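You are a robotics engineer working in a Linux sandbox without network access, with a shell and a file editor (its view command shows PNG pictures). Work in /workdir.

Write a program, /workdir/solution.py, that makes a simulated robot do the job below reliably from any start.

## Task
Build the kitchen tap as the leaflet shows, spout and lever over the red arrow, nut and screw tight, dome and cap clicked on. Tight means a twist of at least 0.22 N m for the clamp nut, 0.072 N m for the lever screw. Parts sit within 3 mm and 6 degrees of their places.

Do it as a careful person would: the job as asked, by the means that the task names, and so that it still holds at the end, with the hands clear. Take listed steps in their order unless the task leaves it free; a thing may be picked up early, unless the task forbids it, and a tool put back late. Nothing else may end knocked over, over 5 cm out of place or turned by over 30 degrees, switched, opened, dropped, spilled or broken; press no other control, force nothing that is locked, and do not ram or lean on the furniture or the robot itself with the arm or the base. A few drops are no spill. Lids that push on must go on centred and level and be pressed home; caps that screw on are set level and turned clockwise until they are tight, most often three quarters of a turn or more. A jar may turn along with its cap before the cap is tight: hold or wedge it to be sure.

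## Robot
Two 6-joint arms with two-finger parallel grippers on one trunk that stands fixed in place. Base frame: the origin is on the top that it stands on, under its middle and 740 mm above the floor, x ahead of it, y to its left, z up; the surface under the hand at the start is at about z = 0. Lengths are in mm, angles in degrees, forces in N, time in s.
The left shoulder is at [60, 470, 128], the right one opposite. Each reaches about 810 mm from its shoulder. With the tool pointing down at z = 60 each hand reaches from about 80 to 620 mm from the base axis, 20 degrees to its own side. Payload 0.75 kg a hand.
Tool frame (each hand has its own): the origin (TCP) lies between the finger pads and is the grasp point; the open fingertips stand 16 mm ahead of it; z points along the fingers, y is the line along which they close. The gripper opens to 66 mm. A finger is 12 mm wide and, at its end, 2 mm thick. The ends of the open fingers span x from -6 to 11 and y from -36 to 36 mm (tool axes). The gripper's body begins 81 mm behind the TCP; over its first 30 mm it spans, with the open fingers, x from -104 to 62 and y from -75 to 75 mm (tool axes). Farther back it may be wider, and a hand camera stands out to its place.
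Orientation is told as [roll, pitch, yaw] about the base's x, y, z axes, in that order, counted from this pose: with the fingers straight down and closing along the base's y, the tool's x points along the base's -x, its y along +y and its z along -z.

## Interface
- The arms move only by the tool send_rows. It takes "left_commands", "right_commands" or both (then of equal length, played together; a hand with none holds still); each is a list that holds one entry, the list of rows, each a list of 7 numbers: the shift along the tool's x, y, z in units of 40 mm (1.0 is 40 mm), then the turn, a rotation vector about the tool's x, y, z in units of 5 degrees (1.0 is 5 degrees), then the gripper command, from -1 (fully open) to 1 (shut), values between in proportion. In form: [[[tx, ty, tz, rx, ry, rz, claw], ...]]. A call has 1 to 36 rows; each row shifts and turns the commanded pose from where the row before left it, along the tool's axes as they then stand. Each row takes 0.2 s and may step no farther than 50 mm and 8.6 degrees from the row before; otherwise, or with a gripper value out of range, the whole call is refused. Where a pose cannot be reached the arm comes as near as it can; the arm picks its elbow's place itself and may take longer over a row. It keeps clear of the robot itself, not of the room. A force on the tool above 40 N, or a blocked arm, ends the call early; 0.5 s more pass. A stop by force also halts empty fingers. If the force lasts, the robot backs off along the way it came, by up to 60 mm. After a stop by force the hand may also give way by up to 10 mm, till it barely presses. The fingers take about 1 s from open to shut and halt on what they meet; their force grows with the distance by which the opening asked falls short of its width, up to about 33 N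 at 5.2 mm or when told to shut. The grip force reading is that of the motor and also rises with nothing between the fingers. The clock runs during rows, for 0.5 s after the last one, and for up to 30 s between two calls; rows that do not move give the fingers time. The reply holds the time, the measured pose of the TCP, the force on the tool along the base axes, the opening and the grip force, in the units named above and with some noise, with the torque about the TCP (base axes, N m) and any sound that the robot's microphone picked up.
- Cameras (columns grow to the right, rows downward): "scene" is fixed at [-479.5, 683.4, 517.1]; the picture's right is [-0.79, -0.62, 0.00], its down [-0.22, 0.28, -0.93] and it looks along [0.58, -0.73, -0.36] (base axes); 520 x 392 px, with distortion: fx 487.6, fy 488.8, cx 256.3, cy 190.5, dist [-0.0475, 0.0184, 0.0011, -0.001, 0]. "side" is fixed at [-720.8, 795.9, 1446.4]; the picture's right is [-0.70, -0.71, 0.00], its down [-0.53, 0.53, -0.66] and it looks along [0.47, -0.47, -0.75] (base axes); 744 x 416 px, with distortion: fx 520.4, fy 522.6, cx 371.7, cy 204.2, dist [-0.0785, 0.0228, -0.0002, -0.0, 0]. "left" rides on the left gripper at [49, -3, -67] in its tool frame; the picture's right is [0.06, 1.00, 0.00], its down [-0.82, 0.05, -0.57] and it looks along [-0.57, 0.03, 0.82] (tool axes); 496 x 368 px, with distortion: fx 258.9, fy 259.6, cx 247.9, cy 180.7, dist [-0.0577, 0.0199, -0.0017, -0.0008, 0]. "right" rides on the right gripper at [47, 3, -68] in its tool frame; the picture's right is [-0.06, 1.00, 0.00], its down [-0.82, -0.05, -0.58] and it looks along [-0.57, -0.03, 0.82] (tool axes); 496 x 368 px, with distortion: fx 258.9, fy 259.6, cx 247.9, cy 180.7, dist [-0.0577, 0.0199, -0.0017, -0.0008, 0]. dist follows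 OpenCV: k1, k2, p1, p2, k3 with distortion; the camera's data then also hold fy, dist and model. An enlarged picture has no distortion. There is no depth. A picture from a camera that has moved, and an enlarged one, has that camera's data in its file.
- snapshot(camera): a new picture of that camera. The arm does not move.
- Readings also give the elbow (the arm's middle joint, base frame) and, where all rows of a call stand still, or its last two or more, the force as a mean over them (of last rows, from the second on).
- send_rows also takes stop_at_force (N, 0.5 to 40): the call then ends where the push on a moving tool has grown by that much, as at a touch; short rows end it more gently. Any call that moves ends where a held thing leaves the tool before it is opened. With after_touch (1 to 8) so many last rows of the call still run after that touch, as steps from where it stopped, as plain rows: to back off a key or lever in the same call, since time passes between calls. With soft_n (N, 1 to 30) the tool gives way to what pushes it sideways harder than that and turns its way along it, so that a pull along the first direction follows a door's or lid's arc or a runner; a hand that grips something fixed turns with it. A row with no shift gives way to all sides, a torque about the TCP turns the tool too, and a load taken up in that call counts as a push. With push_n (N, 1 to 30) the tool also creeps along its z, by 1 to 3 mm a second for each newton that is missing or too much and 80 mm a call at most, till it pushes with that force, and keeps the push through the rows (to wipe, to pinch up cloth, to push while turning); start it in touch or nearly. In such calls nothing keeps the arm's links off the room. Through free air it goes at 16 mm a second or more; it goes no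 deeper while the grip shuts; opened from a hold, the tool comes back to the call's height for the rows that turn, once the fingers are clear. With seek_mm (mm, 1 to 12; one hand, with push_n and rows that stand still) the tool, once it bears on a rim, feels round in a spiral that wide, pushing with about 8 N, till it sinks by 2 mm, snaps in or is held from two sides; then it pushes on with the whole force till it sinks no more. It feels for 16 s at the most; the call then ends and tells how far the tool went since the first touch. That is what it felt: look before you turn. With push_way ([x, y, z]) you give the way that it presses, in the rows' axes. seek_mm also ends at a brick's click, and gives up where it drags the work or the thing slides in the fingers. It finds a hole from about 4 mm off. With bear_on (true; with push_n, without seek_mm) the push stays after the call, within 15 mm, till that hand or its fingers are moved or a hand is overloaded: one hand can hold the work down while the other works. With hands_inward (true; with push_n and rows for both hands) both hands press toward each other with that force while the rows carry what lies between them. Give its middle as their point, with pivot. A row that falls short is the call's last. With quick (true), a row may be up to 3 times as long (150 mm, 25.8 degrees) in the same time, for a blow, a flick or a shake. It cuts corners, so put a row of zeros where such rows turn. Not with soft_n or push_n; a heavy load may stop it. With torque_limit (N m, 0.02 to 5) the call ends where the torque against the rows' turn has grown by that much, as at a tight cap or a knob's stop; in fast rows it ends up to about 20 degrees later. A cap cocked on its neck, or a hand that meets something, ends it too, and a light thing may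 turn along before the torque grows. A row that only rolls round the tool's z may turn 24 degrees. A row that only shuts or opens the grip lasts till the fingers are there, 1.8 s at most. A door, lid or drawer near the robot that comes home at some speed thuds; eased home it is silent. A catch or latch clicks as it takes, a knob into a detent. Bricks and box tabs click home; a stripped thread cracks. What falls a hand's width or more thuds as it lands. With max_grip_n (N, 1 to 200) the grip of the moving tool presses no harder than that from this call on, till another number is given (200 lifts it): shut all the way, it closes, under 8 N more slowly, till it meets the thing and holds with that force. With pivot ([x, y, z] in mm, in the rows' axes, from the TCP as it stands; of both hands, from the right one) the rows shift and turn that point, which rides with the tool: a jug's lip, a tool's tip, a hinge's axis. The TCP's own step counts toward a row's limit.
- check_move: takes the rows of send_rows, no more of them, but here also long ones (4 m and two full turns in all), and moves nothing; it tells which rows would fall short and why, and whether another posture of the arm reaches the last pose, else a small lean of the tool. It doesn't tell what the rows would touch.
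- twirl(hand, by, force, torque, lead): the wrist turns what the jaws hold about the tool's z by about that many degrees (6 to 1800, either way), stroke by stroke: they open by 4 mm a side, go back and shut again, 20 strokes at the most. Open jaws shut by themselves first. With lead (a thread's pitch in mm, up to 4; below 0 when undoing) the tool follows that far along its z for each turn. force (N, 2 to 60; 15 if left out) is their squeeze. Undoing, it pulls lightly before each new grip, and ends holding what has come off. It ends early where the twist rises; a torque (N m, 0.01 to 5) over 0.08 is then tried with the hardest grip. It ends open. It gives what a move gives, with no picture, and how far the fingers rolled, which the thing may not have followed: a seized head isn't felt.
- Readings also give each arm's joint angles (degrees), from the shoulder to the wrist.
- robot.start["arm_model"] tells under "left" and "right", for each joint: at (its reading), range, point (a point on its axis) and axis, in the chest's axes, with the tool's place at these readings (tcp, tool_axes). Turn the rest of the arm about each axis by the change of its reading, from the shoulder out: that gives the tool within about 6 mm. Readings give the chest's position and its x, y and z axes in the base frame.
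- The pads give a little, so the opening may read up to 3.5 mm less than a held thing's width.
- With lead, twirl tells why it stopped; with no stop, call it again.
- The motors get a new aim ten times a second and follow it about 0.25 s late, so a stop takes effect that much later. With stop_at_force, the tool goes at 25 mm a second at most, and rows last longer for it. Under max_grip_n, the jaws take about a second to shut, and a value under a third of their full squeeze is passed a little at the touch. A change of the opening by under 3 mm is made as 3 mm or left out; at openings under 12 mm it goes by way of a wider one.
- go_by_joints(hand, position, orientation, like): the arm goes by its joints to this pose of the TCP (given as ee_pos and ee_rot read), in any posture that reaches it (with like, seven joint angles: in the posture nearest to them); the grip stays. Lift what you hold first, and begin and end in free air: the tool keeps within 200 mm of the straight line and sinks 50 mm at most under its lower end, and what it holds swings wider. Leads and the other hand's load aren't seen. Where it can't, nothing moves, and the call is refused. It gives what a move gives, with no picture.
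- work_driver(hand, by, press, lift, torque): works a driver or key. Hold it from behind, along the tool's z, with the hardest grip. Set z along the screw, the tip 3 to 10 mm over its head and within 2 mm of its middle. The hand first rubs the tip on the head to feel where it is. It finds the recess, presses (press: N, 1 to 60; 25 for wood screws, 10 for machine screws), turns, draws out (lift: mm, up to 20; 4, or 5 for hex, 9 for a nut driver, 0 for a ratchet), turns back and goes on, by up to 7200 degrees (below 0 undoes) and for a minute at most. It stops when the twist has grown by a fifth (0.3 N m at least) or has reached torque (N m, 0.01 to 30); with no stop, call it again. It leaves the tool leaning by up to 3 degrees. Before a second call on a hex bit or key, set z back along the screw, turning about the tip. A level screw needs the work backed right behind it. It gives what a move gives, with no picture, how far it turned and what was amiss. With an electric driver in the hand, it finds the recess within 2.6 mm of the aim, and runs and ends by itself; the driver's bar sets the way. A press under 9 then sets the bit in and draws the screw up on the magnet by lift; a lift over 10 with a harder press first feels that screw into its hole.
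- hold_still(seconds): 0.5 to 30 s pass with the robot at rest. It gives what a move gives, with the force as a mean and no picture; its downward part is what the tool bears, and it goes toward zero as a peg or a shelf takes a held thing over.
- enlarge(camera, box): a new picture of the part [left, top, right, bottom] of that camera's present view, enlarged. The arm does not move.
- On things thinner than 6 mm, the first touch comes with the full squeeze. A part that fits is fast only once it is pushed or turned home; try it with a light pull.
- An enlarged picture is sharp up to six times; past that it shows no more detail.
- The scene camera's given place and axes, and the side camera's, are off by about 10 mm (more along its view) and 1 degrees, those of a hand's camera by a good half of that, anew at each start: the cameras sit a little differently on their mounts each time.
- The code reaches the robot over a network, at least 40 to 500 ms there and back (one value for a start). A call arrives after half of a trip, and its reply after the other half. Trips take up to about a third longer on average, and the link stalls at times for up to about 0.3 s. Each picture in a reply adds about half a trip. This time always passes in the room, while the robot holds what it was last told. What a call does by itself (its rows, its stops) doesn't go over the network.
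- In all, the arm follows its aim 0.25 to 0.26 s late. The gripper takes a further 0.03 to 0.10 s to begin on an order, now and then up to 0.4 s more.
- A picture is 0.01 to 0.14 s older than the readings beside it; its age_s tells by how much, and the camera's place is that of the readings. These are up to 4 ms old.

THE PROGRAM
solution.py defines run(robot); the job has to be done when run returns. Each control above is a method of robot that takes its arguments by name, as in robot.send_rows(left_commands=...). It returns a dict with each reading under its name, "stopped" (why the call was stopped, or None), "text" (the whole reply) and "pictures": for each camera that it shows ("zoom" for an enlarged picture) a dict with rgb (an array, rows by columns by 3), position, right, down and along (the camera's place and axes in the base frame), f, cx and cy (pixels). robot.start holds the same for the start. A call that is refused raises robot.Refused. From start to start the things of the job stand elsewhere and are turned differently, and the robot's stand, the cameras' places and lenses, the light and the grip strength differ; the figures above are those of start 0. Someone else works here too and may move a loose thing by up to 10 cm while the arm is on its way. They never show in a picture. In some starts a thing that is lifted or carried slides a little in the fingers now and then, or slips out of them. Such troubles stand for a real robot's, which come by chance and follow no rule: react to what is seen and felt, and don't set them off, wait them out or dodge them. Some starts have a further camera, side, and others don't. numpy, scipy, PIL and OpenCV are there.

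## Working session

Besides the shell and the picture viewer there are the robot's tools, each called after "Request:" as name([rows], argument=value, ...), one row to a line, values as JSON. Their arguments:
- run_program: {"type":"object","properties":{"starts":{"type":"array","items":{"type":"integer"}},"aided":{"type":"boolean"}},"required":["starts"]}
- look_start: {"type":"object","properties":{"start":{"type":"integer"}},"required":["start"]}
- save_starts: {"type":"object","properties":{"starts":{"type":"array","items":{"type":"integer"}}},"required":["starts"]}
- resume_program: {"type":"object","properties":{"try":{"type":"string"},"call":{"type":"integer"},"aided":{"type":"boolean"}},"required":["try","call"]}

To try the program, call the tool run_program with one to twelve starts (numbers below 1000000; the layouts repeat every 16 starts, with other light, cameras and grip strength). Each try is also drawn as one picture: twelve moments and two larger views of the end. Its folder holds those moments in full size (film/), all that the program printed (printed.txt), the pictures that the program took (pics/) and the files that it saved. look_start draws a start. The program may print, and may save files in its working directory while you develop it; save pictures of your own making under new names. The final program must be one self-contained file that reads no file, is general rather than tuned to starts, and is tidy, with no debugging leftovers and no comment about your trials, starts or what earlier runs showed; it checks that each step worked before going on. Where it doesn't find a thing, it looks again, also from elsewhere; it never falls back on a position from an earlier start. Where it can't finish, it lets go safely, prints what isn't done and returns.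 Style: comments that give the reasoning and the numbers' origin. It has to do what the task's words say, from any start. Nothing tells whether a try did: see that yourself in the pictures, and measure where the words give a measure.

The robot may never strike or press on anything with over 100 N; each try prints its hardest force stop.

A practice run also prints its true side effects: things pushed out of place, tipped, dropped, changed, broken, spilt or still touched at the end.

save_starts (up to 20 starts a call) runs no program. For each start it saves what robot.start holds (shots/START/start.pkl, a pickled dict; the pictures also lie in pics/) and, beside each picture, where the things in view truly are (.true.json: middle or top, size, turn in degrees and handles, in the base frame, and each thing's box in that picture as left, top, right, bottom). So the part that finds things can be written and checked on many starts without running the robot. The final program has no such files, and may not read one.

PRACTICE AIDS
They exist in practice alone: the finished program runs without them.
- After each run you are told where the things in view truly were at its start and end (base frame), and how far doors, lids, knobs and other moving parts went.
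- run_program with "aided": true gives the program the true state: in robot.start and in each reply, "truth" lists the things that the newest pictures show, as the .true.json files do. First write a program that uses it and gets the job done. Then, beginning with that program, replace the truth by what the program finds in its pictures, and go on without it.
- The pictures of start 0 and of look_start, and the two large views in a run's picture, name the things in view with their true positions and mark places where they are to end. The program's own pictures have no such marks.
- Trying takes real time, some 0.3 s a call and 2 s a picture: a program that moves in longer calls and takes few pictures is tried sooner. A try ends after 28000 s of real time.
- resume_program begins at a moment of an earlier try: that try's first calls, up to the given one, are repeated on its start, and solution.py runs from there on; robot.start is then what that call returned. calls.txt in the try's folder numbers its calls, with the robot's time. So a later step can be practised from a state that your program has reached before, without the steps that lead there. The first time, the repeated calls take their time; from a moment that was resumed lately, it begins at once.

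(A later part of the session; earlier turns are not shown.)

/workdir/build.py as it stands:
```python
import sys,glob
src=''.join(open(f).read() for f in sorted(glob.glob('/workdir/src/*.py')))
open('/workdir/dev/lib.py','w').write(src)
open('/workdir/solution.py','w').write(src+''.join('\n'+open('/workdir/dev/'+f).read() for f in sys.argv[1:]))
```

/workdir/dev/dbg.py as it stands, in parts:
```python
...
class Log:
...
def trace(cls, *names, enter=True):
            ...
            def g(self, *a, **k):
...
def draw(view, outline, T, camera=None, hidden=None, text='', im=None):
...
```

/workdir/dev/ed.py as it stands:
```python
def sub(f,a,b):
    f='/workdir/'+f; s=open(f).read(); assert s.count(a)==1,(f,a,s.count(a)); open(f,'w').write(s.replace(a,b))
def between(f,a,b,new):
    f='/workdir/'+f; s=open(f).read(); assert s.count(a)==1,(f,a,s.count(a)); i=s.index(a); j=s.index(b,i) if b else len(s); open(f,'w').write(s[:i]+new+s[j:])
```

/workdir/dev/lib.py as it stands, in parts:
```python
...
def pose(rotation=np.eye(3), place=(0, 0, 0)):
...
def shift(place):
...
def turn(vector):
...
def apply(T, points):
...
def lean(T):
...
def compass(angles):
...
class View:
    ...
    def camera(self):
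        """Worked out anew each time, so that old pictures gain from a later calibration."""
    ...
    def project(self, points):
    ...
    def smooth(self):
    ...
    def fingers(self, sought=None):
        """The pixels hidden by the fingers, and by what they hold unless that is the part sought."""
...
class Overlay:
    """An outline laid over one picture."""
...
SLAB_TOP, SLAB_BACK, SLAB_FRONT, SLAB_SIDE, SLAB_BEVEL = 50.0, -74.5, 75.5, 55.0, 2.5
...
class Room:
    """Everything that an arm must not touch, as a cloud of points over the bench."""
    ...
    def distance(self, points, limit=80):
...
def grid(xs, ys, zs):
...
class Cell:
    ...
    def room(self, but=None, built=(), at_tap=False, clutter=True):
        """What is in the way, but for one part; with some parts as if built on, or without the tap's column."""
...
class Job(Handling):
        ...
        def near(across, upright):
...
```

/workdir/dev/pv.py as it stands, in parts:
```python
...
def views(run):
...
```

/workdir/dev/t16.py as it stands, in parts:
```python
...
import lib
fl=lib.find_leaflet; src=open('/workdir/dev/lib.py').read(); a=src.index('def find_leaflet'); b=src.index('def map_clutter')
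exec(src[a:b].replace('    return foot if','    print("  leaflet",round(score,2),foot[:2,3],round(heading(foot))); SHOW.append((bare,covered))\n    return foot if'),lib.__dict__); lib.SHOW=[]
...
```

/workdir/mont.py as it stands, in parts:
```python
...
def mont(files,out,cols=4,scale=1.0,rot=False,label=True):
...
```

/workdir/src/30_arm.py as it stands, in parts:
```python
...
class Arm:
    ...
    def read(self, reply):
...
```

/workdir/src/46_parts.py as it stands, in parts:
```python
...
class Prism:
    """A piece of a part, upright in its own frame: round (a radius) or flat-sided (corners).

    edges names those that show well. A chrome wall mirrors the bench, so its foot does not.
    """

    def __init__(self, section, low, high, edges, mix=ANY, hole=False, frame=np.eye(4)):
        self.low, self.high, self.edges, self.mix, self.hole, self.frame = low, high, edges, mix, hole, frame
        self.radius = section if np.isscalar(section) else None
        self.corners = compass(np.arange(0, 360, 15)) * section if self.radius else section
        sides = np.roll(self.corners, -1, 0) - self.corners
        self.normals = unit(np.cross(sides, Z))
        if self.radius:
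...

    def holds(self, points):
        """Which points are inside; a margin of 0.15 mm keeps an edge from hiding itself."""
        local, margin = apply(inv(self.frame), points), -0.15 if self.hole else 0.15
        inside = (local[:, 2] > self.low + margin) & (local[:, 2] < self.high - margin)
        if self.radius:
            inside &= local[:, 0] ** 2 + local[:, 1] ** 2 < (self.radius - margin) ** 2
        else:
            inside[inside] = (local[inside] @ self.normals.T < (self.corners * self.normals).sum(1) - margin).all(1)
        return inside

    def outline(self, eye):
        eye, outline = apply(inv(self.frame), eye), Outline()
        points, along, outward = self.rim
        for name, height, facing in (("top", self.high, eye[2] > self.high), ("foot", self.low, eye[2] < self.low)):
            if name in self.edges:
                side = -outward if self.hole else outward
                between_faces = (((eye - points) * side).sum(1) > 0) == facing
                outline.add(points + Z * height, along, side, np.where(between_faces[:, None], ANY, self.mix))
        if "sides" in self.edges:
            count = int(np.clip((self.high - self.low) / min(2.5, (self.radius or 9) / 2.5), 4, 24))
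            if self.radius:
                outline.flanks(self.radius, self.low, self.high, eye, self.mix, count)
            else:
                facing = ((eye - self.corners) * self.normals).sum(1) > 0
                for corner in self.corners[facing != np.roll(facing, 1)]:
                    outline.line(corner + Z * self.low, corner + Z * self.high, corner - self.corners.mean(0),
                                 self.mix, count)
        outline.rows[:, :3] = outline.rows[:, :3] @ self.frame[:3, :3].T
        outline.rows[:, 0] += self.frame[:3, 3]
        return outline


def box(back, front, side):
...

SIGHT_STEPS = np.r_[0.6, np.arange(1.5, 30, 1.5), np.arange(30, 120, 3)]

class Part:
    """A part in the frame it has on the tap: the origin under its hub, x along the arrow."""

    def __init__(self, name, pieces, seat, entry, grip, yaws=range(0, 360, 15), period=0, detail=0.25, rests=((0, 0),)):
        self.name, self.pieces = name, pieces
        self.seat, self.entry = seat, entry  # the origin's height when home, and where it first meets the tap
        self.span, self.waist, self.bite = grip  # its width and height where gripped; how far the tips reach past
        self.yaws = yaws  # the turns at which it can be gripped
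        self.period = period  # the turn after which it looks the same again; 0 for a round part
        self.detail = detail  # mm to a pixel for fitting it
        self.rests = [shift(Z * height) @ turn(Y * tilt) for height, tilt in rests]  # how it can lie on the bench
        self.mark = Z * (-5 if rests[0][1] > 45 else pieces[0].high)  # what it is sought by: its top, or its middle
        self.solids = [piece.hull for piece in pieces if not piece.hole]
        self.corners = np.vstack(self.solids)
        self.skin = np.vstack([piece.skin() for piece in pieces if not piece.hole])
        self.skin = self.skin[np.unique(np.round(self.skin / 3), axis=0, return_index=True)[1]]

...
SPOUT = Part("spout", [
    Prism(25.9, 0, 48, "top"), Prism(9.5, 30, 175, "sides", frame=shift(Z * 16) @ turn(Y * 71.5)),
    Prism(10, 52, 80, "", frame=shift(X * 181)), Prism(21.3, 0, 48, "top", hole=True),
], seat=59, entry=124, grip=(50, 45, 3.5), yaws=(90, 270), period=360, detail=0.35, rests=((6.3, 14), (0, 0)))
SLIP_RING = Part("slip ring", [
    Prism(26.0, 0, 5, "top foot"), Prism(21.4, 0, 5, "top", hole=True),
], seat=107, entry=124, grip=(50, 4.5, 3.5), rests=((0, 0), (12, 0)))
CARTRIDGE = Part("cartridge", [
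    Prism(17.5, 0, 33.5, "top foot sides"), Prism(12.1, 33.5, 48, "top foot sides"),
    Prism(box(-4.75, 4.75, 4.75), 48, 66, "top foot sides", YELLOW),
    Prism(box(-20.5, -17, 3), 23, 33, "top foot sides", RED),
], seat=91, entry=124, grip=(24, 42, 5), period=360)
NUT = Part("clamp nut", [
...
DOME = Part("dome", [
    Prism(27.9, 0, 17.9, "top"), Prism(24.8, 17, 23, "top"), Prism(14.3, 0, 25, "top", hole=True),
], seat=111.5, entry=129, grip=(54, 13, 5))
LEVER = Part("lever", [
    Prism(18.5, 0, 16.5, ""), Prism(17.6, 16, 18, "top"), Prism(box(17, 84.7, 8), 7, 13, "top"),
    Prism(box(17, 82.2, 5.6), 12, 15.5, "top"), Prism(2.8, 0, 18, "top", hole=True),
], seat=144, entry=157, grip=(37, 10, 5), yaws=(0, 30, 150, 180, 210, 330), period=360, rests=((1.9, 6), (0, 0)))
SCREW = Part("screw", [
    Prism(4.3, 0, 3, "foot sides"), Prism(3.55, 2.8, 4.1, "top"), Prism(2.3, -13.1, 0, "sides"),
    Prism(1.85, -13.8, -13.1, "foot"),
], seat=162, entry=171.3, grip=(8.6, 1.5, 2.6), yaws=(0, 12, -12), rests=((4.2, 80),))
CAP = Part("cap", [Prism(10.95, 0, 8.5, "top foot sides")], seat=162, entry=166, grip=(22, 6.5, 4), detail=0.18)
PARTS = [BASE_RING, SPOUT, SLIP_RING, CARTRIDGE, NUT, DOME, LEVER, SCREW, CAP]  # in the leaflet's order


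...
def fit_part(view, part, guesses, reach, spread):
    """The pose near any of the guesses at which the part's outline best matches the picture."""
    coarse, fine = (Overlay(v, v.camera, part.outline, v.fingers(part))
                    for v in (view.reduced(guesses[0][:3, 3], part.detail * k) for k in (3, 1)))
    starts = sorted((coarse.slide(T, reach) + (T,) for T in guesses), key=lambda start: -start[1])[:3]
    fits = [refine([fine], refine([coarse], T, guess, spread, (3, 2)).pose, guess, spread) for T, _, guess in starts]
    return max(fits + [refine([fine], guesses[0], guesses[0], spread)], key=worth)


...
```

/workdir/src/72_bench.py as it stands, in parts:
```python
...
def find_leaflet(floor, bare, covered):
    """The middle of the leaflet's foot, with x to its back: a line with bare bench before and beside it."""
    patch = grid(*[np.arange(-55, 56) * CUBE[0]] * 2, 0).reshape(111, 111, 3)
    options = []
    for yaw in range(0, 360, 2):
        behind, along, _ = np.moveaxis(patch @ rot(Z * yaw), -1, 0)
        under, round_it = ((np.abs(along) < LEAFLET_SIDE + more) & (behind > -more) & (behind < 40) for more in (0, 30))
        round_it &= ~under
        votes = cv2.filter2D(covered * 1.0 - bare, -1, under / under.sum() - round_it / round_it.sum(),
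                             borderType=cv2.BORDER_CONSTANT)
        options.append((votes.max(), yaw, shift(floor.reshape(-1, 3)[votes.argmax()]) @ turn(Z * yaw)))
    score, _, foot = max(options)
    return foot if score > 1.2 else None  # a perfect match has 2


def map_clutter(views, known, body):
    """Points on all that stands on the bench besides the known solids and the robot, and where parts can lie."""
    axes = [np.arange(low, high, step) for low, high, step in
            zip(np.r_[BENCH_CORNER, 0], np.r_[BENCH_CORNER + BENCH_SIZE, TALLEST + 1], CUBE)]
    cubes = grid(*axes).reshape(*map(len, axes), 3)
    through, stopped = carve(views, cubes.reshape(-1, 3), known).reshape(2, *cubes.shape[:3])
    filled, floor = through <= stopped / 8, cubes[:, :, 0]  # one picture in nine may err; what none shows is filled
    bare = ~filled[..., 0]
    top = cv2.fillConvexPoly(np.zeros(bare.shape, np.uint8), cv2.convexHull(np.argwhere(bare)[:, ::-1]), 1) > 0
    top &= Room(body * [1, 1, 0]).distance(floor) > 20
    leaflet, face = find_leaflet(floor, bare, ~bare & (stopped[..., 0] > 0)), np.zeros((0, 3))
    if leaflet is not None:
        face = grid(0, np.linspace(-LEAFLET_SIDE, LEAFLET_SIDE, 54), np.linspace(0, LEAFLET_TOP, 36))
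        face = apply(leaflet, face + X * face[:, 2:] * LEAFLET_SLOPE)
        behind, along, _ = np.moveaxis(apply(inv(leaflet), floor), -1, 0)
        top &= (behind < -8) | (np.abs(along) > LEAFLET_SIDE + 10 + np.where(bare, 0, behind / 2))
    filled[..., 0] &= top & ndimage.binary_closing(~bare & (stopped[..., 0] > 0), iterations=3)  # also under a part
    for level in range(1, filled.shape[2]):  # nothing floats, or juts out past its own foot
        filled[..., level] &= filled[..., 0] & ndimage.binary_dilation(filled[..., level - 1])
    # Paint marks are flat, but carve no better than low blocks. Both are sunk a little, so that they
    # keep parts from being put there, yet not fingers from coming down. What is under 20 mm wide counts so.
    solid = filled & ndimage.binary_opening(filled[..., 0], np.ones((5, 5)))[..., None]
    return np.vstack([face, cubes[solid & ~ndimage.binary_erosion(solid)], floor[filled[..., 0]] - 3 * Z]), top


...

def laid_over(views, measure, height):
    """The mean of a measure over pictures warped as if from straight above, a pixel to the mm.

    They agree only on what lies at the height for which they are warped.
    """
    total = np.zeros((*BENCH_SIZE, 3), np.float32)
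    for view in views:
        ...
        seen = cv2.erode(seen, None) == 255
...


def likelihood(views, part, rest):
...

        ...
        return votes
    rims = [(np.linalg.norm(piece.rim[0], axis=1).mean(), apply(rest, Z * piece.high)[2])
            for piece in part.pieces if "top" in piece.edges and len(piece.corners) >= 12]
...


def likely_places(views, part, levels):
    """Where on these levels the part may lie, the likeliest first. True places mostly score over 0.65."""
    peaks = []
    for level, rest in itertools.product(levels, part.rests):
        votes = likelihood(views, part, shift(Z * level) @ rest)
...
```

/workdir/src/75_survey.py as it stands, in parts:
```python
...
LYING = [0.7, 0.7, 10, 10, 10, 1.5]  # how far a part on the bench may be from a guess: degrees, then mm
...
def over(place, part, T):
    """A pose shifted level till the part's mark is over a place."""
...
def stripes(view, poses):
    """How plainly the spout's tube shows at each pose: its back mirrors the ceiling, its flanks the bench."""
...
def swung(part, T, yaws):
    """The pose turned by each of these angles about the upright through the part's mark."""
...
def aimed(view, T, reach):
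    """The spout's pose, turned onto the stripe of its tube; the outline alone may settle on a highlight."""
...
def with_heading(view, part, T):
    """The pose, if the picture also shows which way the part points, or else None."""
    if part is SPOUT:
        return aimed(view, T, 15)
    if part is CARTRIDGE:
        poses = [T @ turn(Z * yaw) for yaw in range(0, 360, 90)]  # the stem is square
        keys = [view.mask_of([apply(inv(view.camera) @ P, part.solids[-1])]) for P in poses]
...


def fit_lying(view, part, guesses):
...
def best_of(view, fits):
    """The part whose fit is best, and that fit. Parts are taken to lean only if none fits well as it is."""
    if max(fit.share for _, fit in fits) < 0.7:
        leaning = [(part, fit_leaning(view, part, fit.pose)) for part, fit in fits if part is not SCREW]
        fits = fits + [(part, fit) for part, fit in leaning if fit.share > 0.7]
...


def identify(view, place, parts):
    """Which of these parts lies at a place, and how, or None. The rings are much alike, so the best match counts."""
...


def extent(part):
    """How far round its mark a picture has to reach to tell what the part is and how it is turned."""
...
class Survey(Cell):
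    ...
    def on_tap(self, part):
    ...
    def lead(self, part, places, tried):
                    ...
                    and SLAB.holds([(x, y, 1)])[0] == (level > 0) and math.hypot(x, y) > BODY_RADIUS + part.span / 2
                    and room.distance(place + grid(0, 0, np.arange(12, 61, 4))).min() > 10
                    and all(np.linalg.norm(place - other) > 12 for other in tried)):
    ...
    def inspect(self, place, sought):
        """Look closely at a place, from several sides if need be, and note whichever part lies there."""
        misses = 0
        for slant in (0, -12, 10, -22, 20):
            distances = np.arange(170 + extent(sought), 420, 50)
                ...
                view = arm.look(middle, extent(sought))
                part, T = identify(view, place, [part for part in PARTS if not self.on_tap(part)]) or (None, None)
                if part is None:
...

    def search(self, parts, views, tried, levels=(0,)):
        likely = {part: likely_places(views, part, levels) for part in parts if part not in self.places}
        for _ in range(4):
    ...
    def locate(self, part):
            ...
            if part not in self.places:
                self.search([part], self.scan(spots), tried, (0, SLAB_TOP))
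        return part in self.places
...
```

View /workdir/v/a.png

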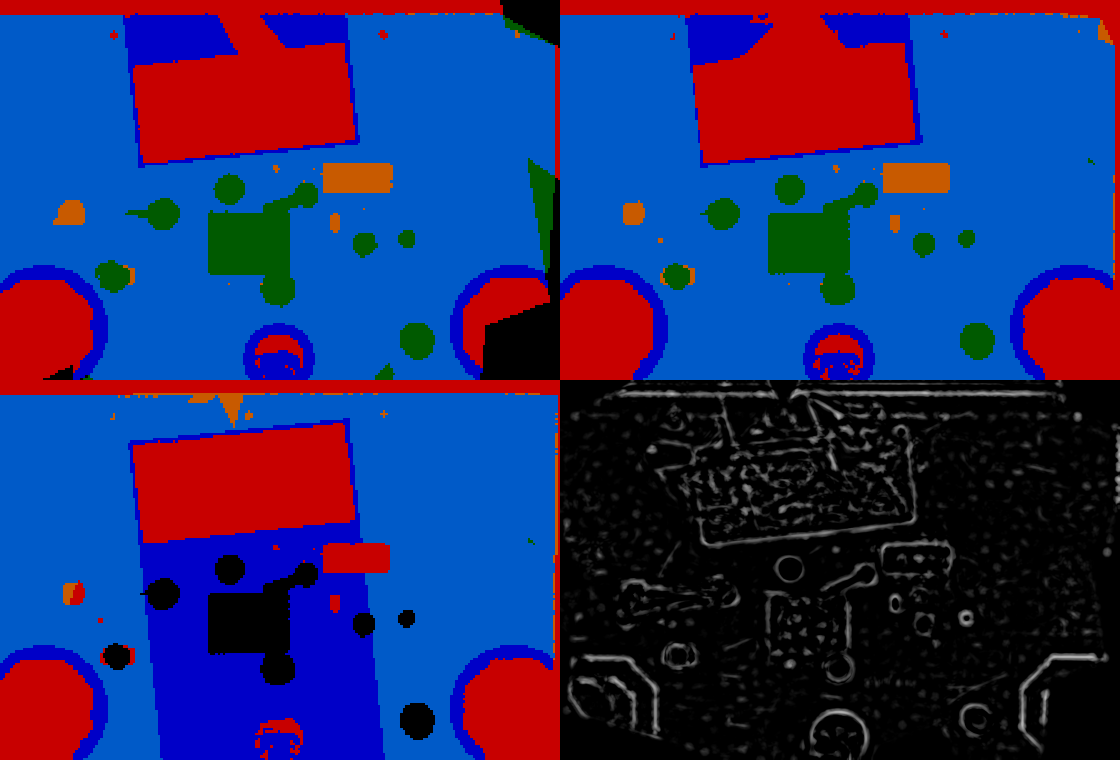

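```bash
cd /workdir && export OMP_NUM_THREADS=1; python3 - <<'E'
import sys; sys.path.insert(0,'/workdir/dev')
from ed import *
sub('src/72_bench.py','''                             borderType=cv2.BORDER_CONSTANT)
''','''                             borderType=cv2.BORDER_CONSTANT) * (floor @ compass(yaw) > 0)  # it faces the robot
''')
sub('src/72_bench.py','''    top &= Room(body * [1, 1, 0]).distance(floor) > 20
''','''    wall = grid(floor[top, 0].max(), axes[1][::4], np.arange(0, 700, 20))  # may stand right behind the bench
    top = ndimage.binary_erosion(top, iterations=3) & (Room(body * [1, 1, 0]).distance(floor) > 20)
''')
sub('src/72_bench.py','''np.vstack([face, cubes[''','''np.vstack([wall, face, cubes[''')
E
grep -H CLOSE runs/026*/trace.txt | sed 's/runs.026_start//; s/.trace.txt://; s/  */ /g; s/\.0//g; s/CLOSE//' | awk '{k=$1 $3; v=($3=="clamp"||$3=="base")?$5:$4; a[k]=a[k]" "v; l[k]=$0} END {for (k in a) print l[k], "|", a[k]}' | grep -vE ', (0|1|6|14), \[' | sort -k3,3 -k1,1n | cut -d' ' -f1,3-
```

```text
2  cap 99 ([420, -297, 5], -65, 180, [0, 11]) |  97 98 99
4  cap 99 ([420, -34, 5], -58, 180, [0, 11]) |  97 98 99
7  cap 103 ([393, -30, 5], -27, 180, [0, 11]) |  101 102 103
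9  cap 104 ([506, -50, 5], -152, 180, [0, 11]) |  104
12  cap 103 ([276, -151, 5], -160, 180, [0, 11]) |  101 102 103
2  cartridge 139 ([323, -164, 16], 99, 90, [-9, 42]) |  137 138 139
9  cartridge 138 ([32, 181, 18], -118, 90, [-7, 44]) |  136 137 138
10  cartridge 132 ([250, -297, 19], 149, 90, [-7, 44]) |  130 131 132
13  cartridge 121 ([477, -180, 17], -6, 90, [-7, 41]) |  119 120 121
12  clamp nut 146 ([298, -432, 7], -107, 180, [0, 14]) |  144 145 146
10  dome 110 ([497, -303, 12], -88, 180, [0, 25]) |  108 109 110
13  dome 110 ([210, -111, 12], -29, 180, [0, 25]) |  108 109 110
2  lever 128 ([310, -53, 9], 38, 178, [-2, 19]) |  126 127 128
9  lever 126 ([161, -256, 15], 78, 90, [-10, 40]) |  124 125 126
10  lever 121 ([-58, -319, 9], -130, 178, [-2, 19]) |  119 120 121
2  spout 172 ([473, 107, 19], 98, 90, [-14, 53]) |  171 172
9  spout 171 ([376, 238, 19], -63, 90, [-14, 53]) |  169 170 171
```

```bash
cd /workdir && export OMP_NUM_THREADS=1
python3 build.py; python3 dev/pv.py 4 0.7 026_start10 108r 026_start2 126r 026_start9 124r 169r 026_start2 171r 137r 026_start13 119r 109r
```

```text
(no output)
```

View /workdir/v/a.png

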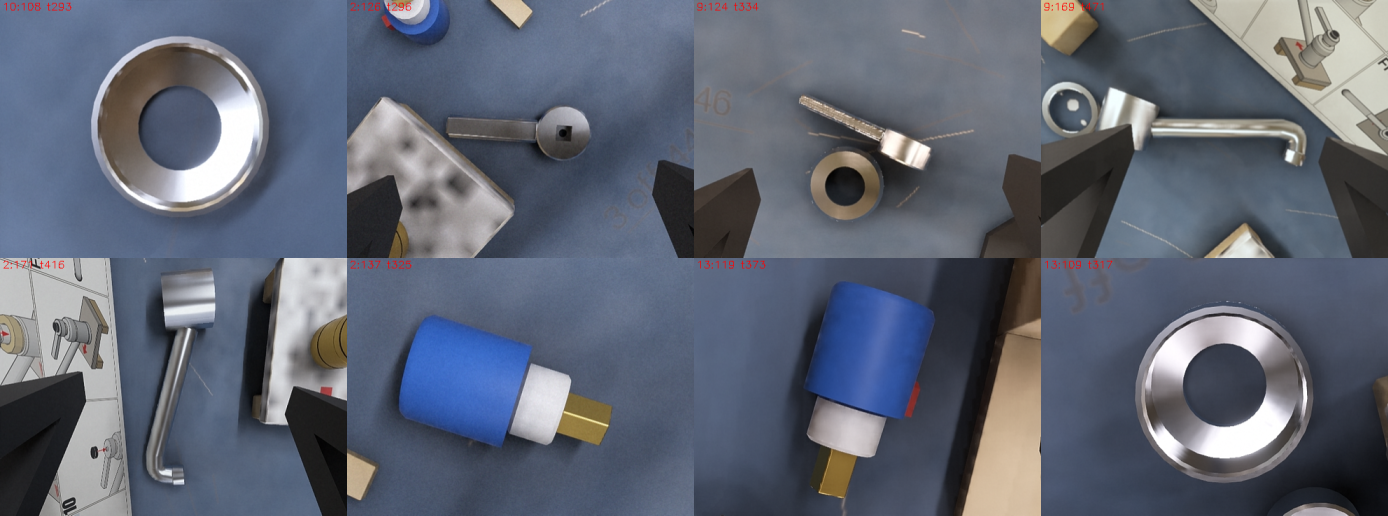

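```bash
cd /workdir && export OMP_NUM_THREADS=1; python3 - <<'E'
import sys; sys.path.insert(0,'/workdir/dev')
from ed import *
f='src/46_parts.py'
sub(f,'''SIGHT_STEPS = ''','''def lying(height, tilt=0, roll=(0, 0, 0)):
    """The pose of a part on the bench."""
    return shift(Z * height) @ turn(Y * tilt) @ turn(roll)


SIGHT_STEPS = ''')
sub(f,'''detail=0.25, rests=((0, 0),)):''','''detail=0.25,
                 rests=(lying(0),), falls=()):''')
sub(f,'''        self.rests = [shift(Z * height) @ turn(Y * tilt) for height, tilt in rests]  # how it can lie on the bench
        self.mark = Z * (-5 if rests[0][1] > 45 else''','''        self.rests, self.falls = list(rests), list(falls)  # how it is laid out; how else it may lie after a fall
        self.mark = Z * (-5 if lean(rests[0]) > 45 else''')
sub(f,'''    def holds(self, points):
        inside = np.zeros(len(points), bool)''','''    def toppled(self, T):
        return lean(T) > 45 + lean(self.rests[0])

    def holds(self, points):
        inside = np.zeros(len(points), bool)''')
sub(f,'''detail=0.35, rests=((6.3, 14), (0, 0)))''','''detail=0.35,
    rests=[lying(6.3, 14), lying(0)], falls=[lying(25, 5, X * roll) for roll in (90, -90)])''')
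sub(f,'''rests=((0, 0), (12, 0)))''','''rests=[lying(0), lying(12)])''')
sub(f,'''grip=(24, 42, 5), period=360)''','''grip=(24, 42, 5), period=360, falls=[lying(17, 90, Z * roll) for roll in (0, 30, 60)])''')
sub(f,'''    Prism(27.9, 0, 17.9, "top"), Prism(24.8, 17, 23, "top"), Prism(14.3, 0, 25, "top", hole=True),
], seat=111.5, entry=129, grip=(54, 13, 5))''','''    Prism(27.9, 0, 17.9, "top under"), Prism(24.8, 17, 23, "top"), Prism(14.3, 0, 25, "top", hole=True),
    Prism(25.5, 0, 17, "under", hole=True), Prism(22, 0, 22, "", hole=True),
], seat=111.5, entry=129, grip=(54, 13, 5), falls=[lying(25, 180), lying(27, 90)])''')
sub(f,'''    Prism(18.5, 0, 16.5, ""), Prism(17.6, 16, 18, "top"), Prism(box(17, 84.7, 8), 7, 13, "top"),
    Prism(box(17, 82.2, 5.6), 12, 15.5, "top"), Prism(2.8, 0, 18, "top", hole=True),
''','''    Prism(18.5, 0, 16.5, "under"), Prism(17.6, 16, 18, "top"), Prism(box(17, 84.7, 8), 7, 13, "top"),
    Prism(box(17, 82.2, 5.6), 12, 15.5, "top"), Prism(2.8, 0, 18, "top", hole=True),
    Prism(box(-5.2, 5.2, 5.2), 0, 13, "under", hole=True),
''')
sub(f,''' rests=((1.9, 6), (0, 0)))''','''
    rests=[lying(1.9, 6), lying(0)], falls=[lying(18, 179)])''')
sub(f,'''rests=((4.2, 80),))''','''rests=[lying(4.2, 80)])''')
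sub(f,'''CAP = Part("cap", [Prism(10.95, 0, 8.5, "top foot sides")], seat=162, entry=166, grip=(22, 6.5, 4), detail=0.18)''','''CAP = Part("cap", [
    Prism(10.95, 0, 8.5, "top foot sides"), Prism(5.9, 0, 5, "under", hole=True),
], seat=162, entry=166, grip=(22, 6.5, 4), detail=0.18, falls=[lying(10.5, 180), lying(10.6, 90)])''')
sub(f,'''    edges names those that show well. A chrome wall mirrors the bench, so its foot does not.
''','''    edges names those that show well. A chrome wall mirrors the bench, so its foot shows only from under it.
''')
sub(f,'''            if name in self.edges:
''','''            if name in self.edges or (name == "foot" and facing and "under" in self.edges):
''')
f='src/72_bench.py'
sub(f,'''def laid_over(''','''def gleams(image, seen):
    """How far each pixel is brighter than the bench round it."""
    light = image.max(-1)
    return np.dstack([(light / (cv2.medianBlur(light.astype(np.uint8), 121) + 10.0) - 1).clip(0, 1)] * 2)


def laid_over(''')
sub(f,'''    rims = [(np''','''    if 45 < lean(rest) < 135:  # on its side, a round wall mirrors the ceiling
        return cv2.GaussianBlur(laid_over(views, gleams, rest[2, 3] + part.span / 2)[0], (0, 0), 5)
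    rims = [(np''')
sub(f,'''def likely_places(views, part, levels):
    """Where on these levels the part may lie, the likeliest first. True places mostly score over 0.65."""
    peaks = []
    for level, rest in itertools.product(levels, part.rests):''','''def likely_places(views, part, lost):
    """Where the part may lie, the likeliest first. True places mostly score over 0.65."""
    peaks = []
    for level, rest in itertools.product([0] + [SLAB_TOP] * lost, part.rests + part.falls[-1:] * lost):''')
f='src/75_survey.py'
sub(f,'''    if part is SPOUT:
        return aimed(view, T, 15)
''','''    if part.toppled(T):
        return T
    if part is SPOUT:
        return aimed(view, T, 15)
''')
sub(f,'''    if part is SPOUT:
        guesses = [guesses[k] for k in np.argsort(-stripes(view, guesses))[:6]]
    fit = fit_part(view, part, guesses, 10, LYING)
''','''    toppled = part.toppled(guesses[0])
    if part is SPOUT and not toppled:
        guesses = [guesses[k] for k in np.argsort(-stripes(view, guesses))[:6]]
    fit = fit_part(view, part, guesses, 35 if toppled else 10, LYING)
''')
sub(f,'''for part, fit in fits if part is not SCREW]''','''for part, fit in fits if lean(fit.pose) < 45]''')
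between(f,'def identify(','def extent(','''def identify(view, place, parts, lost=None):
    """Which of these parts lies at a place, and how, or None. The rings are much alike, so the best match counts."""
    def fit_as(part, rests):
        long = part in (SPOUT, LEVER) or 45 < lean(rests[0]) < 135
        yaws = range(0, 360, 5) if long else range(0, part.period or 1, 10)
        return fit_lying(view, part, [T for rest in rests for T in swung(part, over(place, part, shift(place) @ rest), yaws)])

    ways = {part: [part.rests] + [[fall] for fall in part.falls if part is lost] for part in parts}
    part, fit = best_of(view, [(part, max((fit_as(part, rests) for rests in ways[part]), key=worth)) for part in parts])
    return (part, fit.pose) if fit.share > 0.62 and fit.count > 20 else None


''')
sub(f,'''identify(view, place, [part for part in PARTS if not self.on_tap(part)]) or (None, None)''','''identify(view, place, loose, sought if sought in self.first_seen else None) or (None, None)''')
sub(f,'''        misses = 0
''','''        misses, loose = 0, [part for part in PARTS if not self.on_tap(part)]
''')
sub(f,'''tried, levels=(0,)):
        likely = {part: likely_places(views, part, levels)''','''tried, lost=False):
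        likely = {part: likely_places(views, part, lost)''')
sub(f,'''tried, (0, SLAB_TOP))''','''tried, lost=True)''')
sub(f,'''                    and room.distance(place''','''                    and min(np.linalg.norm(place - arm.chain.shoulder) for arm in self.arms) < 680  # in reach
                    and room.distance(place''')
E
cat dev/ed.py; python3 build.py; grep -n "def extent" src/75_survey.py; cat > dev/t17.py <<'E'
"""toppled parts offline: leads and fits"""
from ds import *
import re,lib,time
R=[(2,CAP,97),(4,CAP,97),(7,CAP,101),(9,CAP,104),(12,CAP,101),(2,CARTRIDGE,137),(9,CARTRIDGE,136),(10,CARTRIDGE,130),(13,CARTRIDGE,119),(10,DOME,108),(13,DOME,108),(2,LEVER,126),(10,LEVER,119),(2,SPOUT,171),(9,SPOUT,169),
   (10,CAP,97),(13,CAP,97),(12,DOME,112),(2,DOME,115),(12,LEVER,123),(12,CARTRIDGE,133),(10,SPOUT,163),(12,SPOUT,166)]
fl=lib.fit_lying; F=[]
def f(view,part,g): r=fl(view,part,g); F.append((part,r)); return r
lib.fit_lying=f; ims=[]; C={}
for k,p,i in R:
    if sys.argv[1:] and p.name[:3] not in sys.argv[1:]: continue
    run=f'/workdir/runs/026_start{k}'; S,vs=views(run); txt=open(run+'/trace.txt').read()
    m=re.findall(rf'CLOSE {p.name} (\d+) \((\[.*?\]), (\S+), (\d+)',txt); at=np.array(eval(m[-1][1]))*[1,1,0]
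    if p in (SPOUT,LEVER): at=at-compass(float(m[-1][2]))*(83 if p is SPOUT else 33)
    P=likely_places(vs[i-4:i],p,True); P=[q for q in P if q[2]==0]; near=[n for n,q in enumerate(P) if np.linalg.norm(q-at)<32]
    place=P[near[0]] if near else at; out=[]
    for j in [int(x[0]) for x in m][:2]:
        F.clear(); r=identify(vs[j],place,[p],p); out.append(' '.join(f'{lean(g.pose):.0f}:{g.share:.2f}/{g.count}' for _,g in F)+f' => {r and round(lean(r[1]))}')
        if j==i and int(m[-1][3])>45: ims.append(draw(vs[j],p.outline,max([g for _,g in F[1:]],key=worth).pose))
    print(k,p.name,m[-1][3],'lead',near[:1],len(P),'|',' | '.join(out),flush=True)
mont(ims[-12:],'v/a.png',4,0.7)
E
python3 dev/t17.py
```

```text
def sub(f,a,b):
    f='/workdir/'+f; s=open(f).read(); assert s.count(a)==1,(f,a,s.count(a)); open(f,'w').write(s.replace(a,b))
def between(f,a,b,new):
    f='/workdir/'+f; s=open(f).read(); assert s.count(a)==1,(f,a,s.count(a)); i=s.index(a); j=s.index(b,i) if b else len(s); open(f,'w').write(s[:i]+new+s[j:])
128:def extent(part):
2 cap 180 lead [0] 27 | 0:0.11/6 180:1.00/56 90:0.28/23 => 180 | 0:0.16/9 180:0.99/78 90:0.33/27 => 180
4 cap 180 lead [] 39 | 0:0.91/29 180:0.93/52 90:0.33/19 => 180 | 0:0.78/43 180:0.87/69 90:0.25/20 => 180
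7 cap 180 lead [37] 41 | 0:0.94/30 180:0.93/52 90:0.17/10 => 180 | 0:0.89/49 180:0.92/73 90:0.27/22 => 180
9 cap 180 lead [4] 38 | 0:0.79/33 180:0.85/56 90:0.19/11 => 180
12 cap 180 lead [1] 21 | 0:0.20/11 180:1.00/56 90:0.20/16 => 180 | 0:0.18/10 180:0.96/76 90:0.35/27 => 180
2 cartridge 90 lead [6] 29 | 1:0.14/20 90:0.59/126 90:0.58/122 90:0.61/123 => None | 0:0.10/21 90:0.41/64 90:0.48/75 90:0.41/60 => None
9 cartridge 90 lead [] 26 | 1:0.13/18 91:0.49/106 91:0.51/107 91:0.55/112 => None | 2:0.17/34 90:0.44/67 90:0.44/67 90:0.58/86 => None
10 cartridge 90 lead [17] 18 | 0:0.15/21 91:0.42/71 90:0.49/103 90:0.50/101 => None | 1:0.14/28 92:0.47/101 92:0.51/107 91:0.49/98 => None
13 cartridge 90 lead [11] 23 | 0:0.09/13 90:0.23/37 90:0.21/33 90:0.57/85 => None | 1:0.13/26 89:0.45/77 90:0.26/45 91:0.29/49 => None
10 dome 180 lead [0] 13 | 0:0.11/8 180:0.61/88 90:0.14/17 => None | 0:0.16/19 178:0.57/97 89:0.23/29 => None
13 dome 180 lead [5] 23 | 0:0.37/53 180:0.61/88 90:0.15/27 => None | 0:0.53/76 178:0.61/103 90:0.21/34 => None
2 lever 178 lead [0] 15 | 6:0.77/120 179:0.80/78 => 6 | 6:0.59/92 179:0.77/71 => 179
10 lever 178 lead [] 11 | 6:0.65/100 179:0.70/81 => 6 | 6:0.55/86 179:0.68/63 => None
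2 spout 90 lead [9] 25 | 1:0.41/60 90:0.87/105 91:0.68/101 => 90 | 14:0.44/65 90:0.55/37 90:0.44/65 => None
9 spout 90 lead [12] 25 | 14:0.40/47 91:0.36/54 90:0.69/60 => 90 | 14:0.35/39 90:0.67/80 90:0.64/95 => 90
10 cap 0 lead [0] 49 | 0:1.00/40 180:0.67/42 90:0.44/25 => 0 | 0:0.95/53 180:0.67/53 90:0.30/24 => 0
13 cap 0 lead [0] 26 | 0:0.95/39 180:0.60/39 90:0.16/13 => 0 | 0:0.95/52 180:0.65/51 90:0.22/18 => 0
12 dome 0 lead [11] 19 | 0:0.99/143 179:0.37/53 91:0.22/27 => 0 | 0:0.97/139 180:0.33/56 90:0.28/27 => 0
2 dome 0 lead [5] 17 | 0:0.97/139 179:0.35/51 90:0.20/20 => 0 | 0:0.96/138 180:0.40/67 89:0.19/23 => 0
12 lever 0 lead [0] 17 | 0:0.83/129 179:0.54/62 => 0 | 0:0.85/133 179:0.62/60 => 0
12 cartridge 0 lead [0] 23 | 0:0.86/125 89:0.23/49 90:0.14/21 90:0.20/40 => 0 | 1:0.84/179 90:0.13/20 90:0.22/48 90:0.22/45 => 1
10 spout 14 lead [5] 26 | 14:0.97/144 90:0.45/39 90:0.64/95 => 14 | 14:0.89/132 90:0.30/45 90:0.47/35 => 14
12 spout 14 lead [14] 30 | 14:0.94/139 90:0.53/79 90:0.31/33 => 14 | 14:0.90/133 90:0.54/29 90:0.37/50 => 14
```

View /workdir/v/a.png

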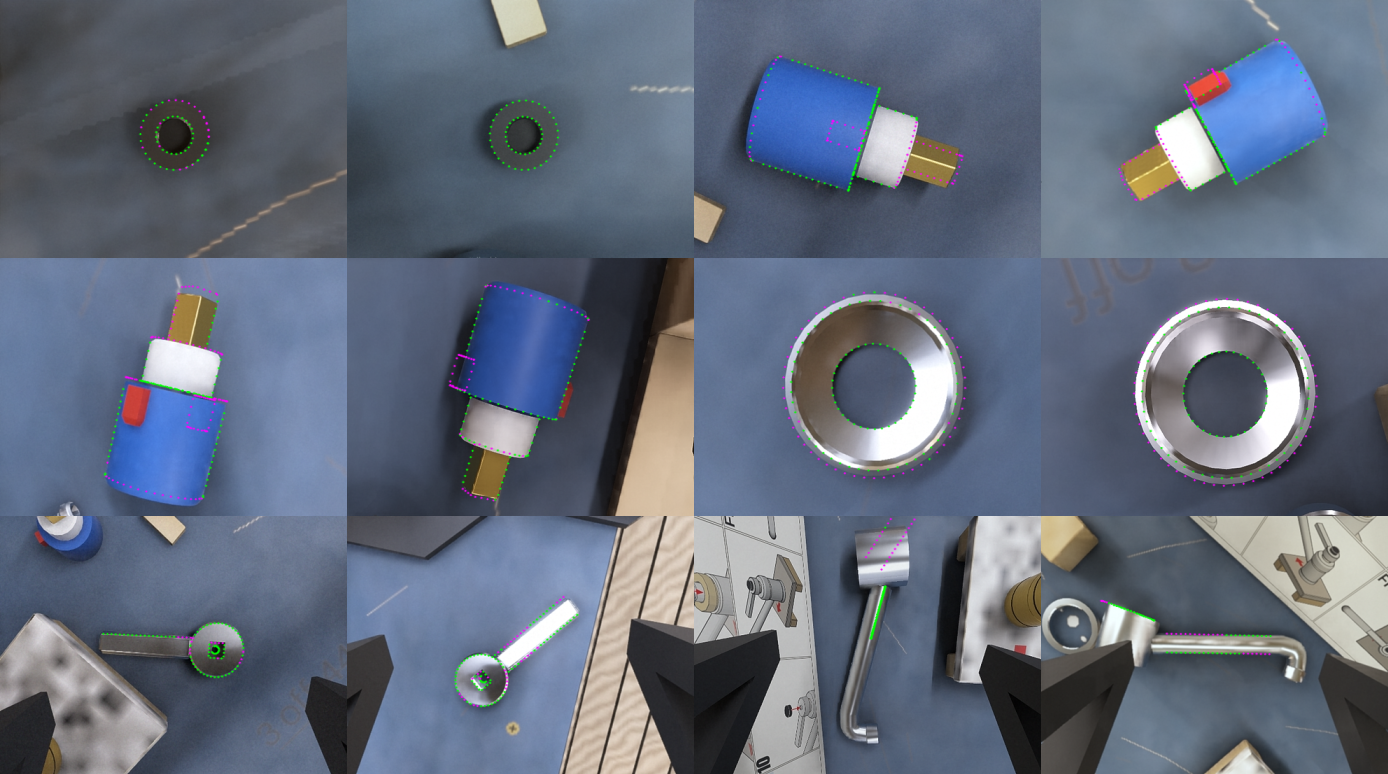

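```bash
cd /workdir && export OMP_NUM_THREADS=1; python3 - <<'E'
import sys; sys.path.insert(0,'/workdir/dev')
from ed import *
f='src/46_parts.py'
sub(f,'''so its foot shows only from under it.''','''so its foot does not.''')
sub(f,''' or (name == "foot" and facing and "under" in self.edges):''',''':''')
sub(f,'''def lying(height, tilt=0, roll=(0, 0, 0)):''','''def lying(height, tilt=0, roll=0):''')
sub(f,'''turn(roll)''','''turn(X * roll)''')
sub(f,'''
                 rests=(lying(0),), falls=()):''','''
                 rests=(lying(0),), falls=(), fallen=()):''')
sub(f,'''        self.mark = Z''','''        self.fallen = Part(name, fallen, seat, entry, grip) if fallen else self  # it shows other edges then
        self.mark = Z''')
sub(f,'''falls=[lying(25, 5, X * roll) for roll in (90, -90)])''','''falls=[lying(25, 5, 90), lying(25, 5, -90)], fallen=[
    Prism(25.9, 0, 48, "top foot sides"), Prism(9.5, 30, 175, "sides", frame=shift(Z * 16) @ turn(Y * 71.5)),
])''')
sub(f,'''falls=[lying(17, 90, Z * roll) for roll in (0, 30, 60)])''','''falls=[lying(17, 90)], fallen=[
    Prism(17.5, 0, 33.5, "top foot sides"), Prism(12.1, 33.5, 48, "top sides"), Prism(6, 48, 66, ""),
])''')
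between(f,'''    Prism(27.9, 0, 17.9, "top under")''','LEVER = ','''    Prism(27.9, 0, 17.9, "top"), Prism(24.8, 17, 23, "top"), Prism(14.3, 0, 25, "top", hole=True),
], seat=111.5, entry=129, grip=(54, 13, 5), falls=[lying(25, 180)], fallen=[
    Prism(27.0, 0, 1, "foot"), Prism(24.6, 0, 1, "foot", hole=True), Prism(14.3, 23, 25, "foot", hole=True),
])
''')
sub(f,'''Prism(18.5, 0, 16.5, "under")''','''Prism(18.5, 0, 16.5, "")''')
sub(f,'''    Prism(box(-5.2, 5.2, 5.2), 0, 13, "under", hole=True),
''','')
sub(f,'''falls=[lying(18, 179)])''','''falls=[lying(18, 178)], fallen=[
    Prism(18.0, 0, 18, "foot"), Prism(box(17, 84.7, 8), 10, 13, "foot"), Prism(box(17, 82.2, 5.6), 7.5, 11, "foot"),
    Prism(2.8, 13, 18, "foot", hole=True), Prism(box(-5.2, 5.2, 5.2), 0, 13, "foot", hole=True),
])''')
between(f,'CAP = Part(','PARTS = ','''CAP = Part("cap", [
    Prism(10.95, 0, 8.5, "top foot sides"),
], seat=162, entry=166, grip=(22, 6.5, 4), detail=0.18, falls=[lying(10.5, 180), lying(10.6, 90)], fallen=[
    Prism(10.95, 0, 8.5, "top foot sides"), Prism(5.9, 0, 5, "foot", hole=True),
])
''')
sub(f,'''    coarse, fine = (Overlay(v, v.camera, part.outline, v.fingers(part))''','''    shape = part.fallen if part.toppled(guesses[0]) else part
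    coarse, fine = (Overlay(v, v.camera, shape.outline, v.fingers(part))''')
E
python3 build.py; cat > /tmp/p.py <<'E'
import sys; sys.path.insert(0,'/workdir/dev')
from ds import *
ims=[]
for k,p,i,at in [(10,DOME,108,(497,-303)),(13,DOME,108,(210,-111)),(2,LEVER,126,(284,-73)),(10,LEVER,119,(-37,-294))]:
    S,vs=views(f'/workdir/runs/026_start{k}'); place=np.r_[at,0.]
    for j in (i,i+2):
        v=vs[j]; fit=fit_lying(v,p,swung(p,over(place,p,shift(place)@p.falls[0]),range(0,360,5) if p is LEVER else [0])); print(k,j,p.name,fit.share,fit.count,fit.pose[:3,3],lean(fit.pose))
        if j==i or p is DOME:
            # radial edge profile at the foot plane
            R=np.arange(2,31,0.25); A=compass(np.arange(40,320,4)); at2=v.project(apply(fit.pose,R[:,None,None]*A)).astype(np.float32); g=cv2.remap(v.smooth(),at2,None,cv2.INTER_LINEAR)
            e=np.median(np.linalg.norm(g[2:]-g[:-2],axis=2),1); print('   edges',[(float(R[n+1]),int(e[n])) for n in range(1,len(e)-1) if e[n]>e[n-1] and e[n]>=e[n+1] and e[n]>6])
        im=v.rgb[:,:,::-1]; c=v.project(apply(fit.pose,[30 if p is LEVER else 0,0,5])); r=(65 if p is LEVER else 36)*v.f/np.linalg.norm(v.camera[:3,3]-place)
        if (j!=i)==(p is DOME): ims.append(cv2.resize(cv2.getRectSubPix(draw(v,p.fallen.outline,fit.pose) if p is DOME else im.copy(),(int(2*r),int(2*r)),tuple(c)),(380,380),interpolation=cv2.INTER_CUBIC))
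mont(ims,'v/a.png',4,1)
E
python3 /tmp/p.py
```

```text
10 108 dome 0.5347222222222222 77 [ 497.28 -301.73   28.  ] 178.10355619689165
   edges [(11.75, 10), (13.0, 109), (22.75, 37), (23.75, 36), (24.5, 54), (25.75, 79), (27.25, 32)]
10 110 dome 0.5416666666666666 78 [ 497.42 -302.27   24.47] 178.64324123738936
   edges [(24.5, 6), (25.0, 6), (26.75, 76), (28.75, 18)]
13 108 dome 0.5833333333333334 84 [ 212.89 -108.62   25.11] 179.81212927065033
   edges [(13.0, 127), (23.0, 141), (24.75, 95), (25.75, 63), (27.75, 133)]
13 110 dome 0.625 90 [ 210.82 -108.61   27.73] 177.45781485894412
   edges [(23.5, 27), (24.75, 81), (25.25, 31), (27.25, 140)]
2 126 lever 0.8361581920903954 148 [284.7  -71.55  13.78] 178.29681381532637
   edges [(2.5, 21), (5.75, 25), (18.0, 32), (18.75, 16)]
2 128 lever 0.6909090909090909 114 [285.32 -71.89  18.31] 178.63108498673068
10 119 lever 0.7231638418079096 128 [ -35.99 -291.     17.39] 178.49251914022116
   edges [(3.25, 13), (4.0, 9), (5.5, 32), (6.0, 27), (10.0, 6), (17.75, 55), (19.0, 23)]
10 121 lever 0.676829268292683 111 [ -35.6  -291.59   17.95] 178.778495943986
```

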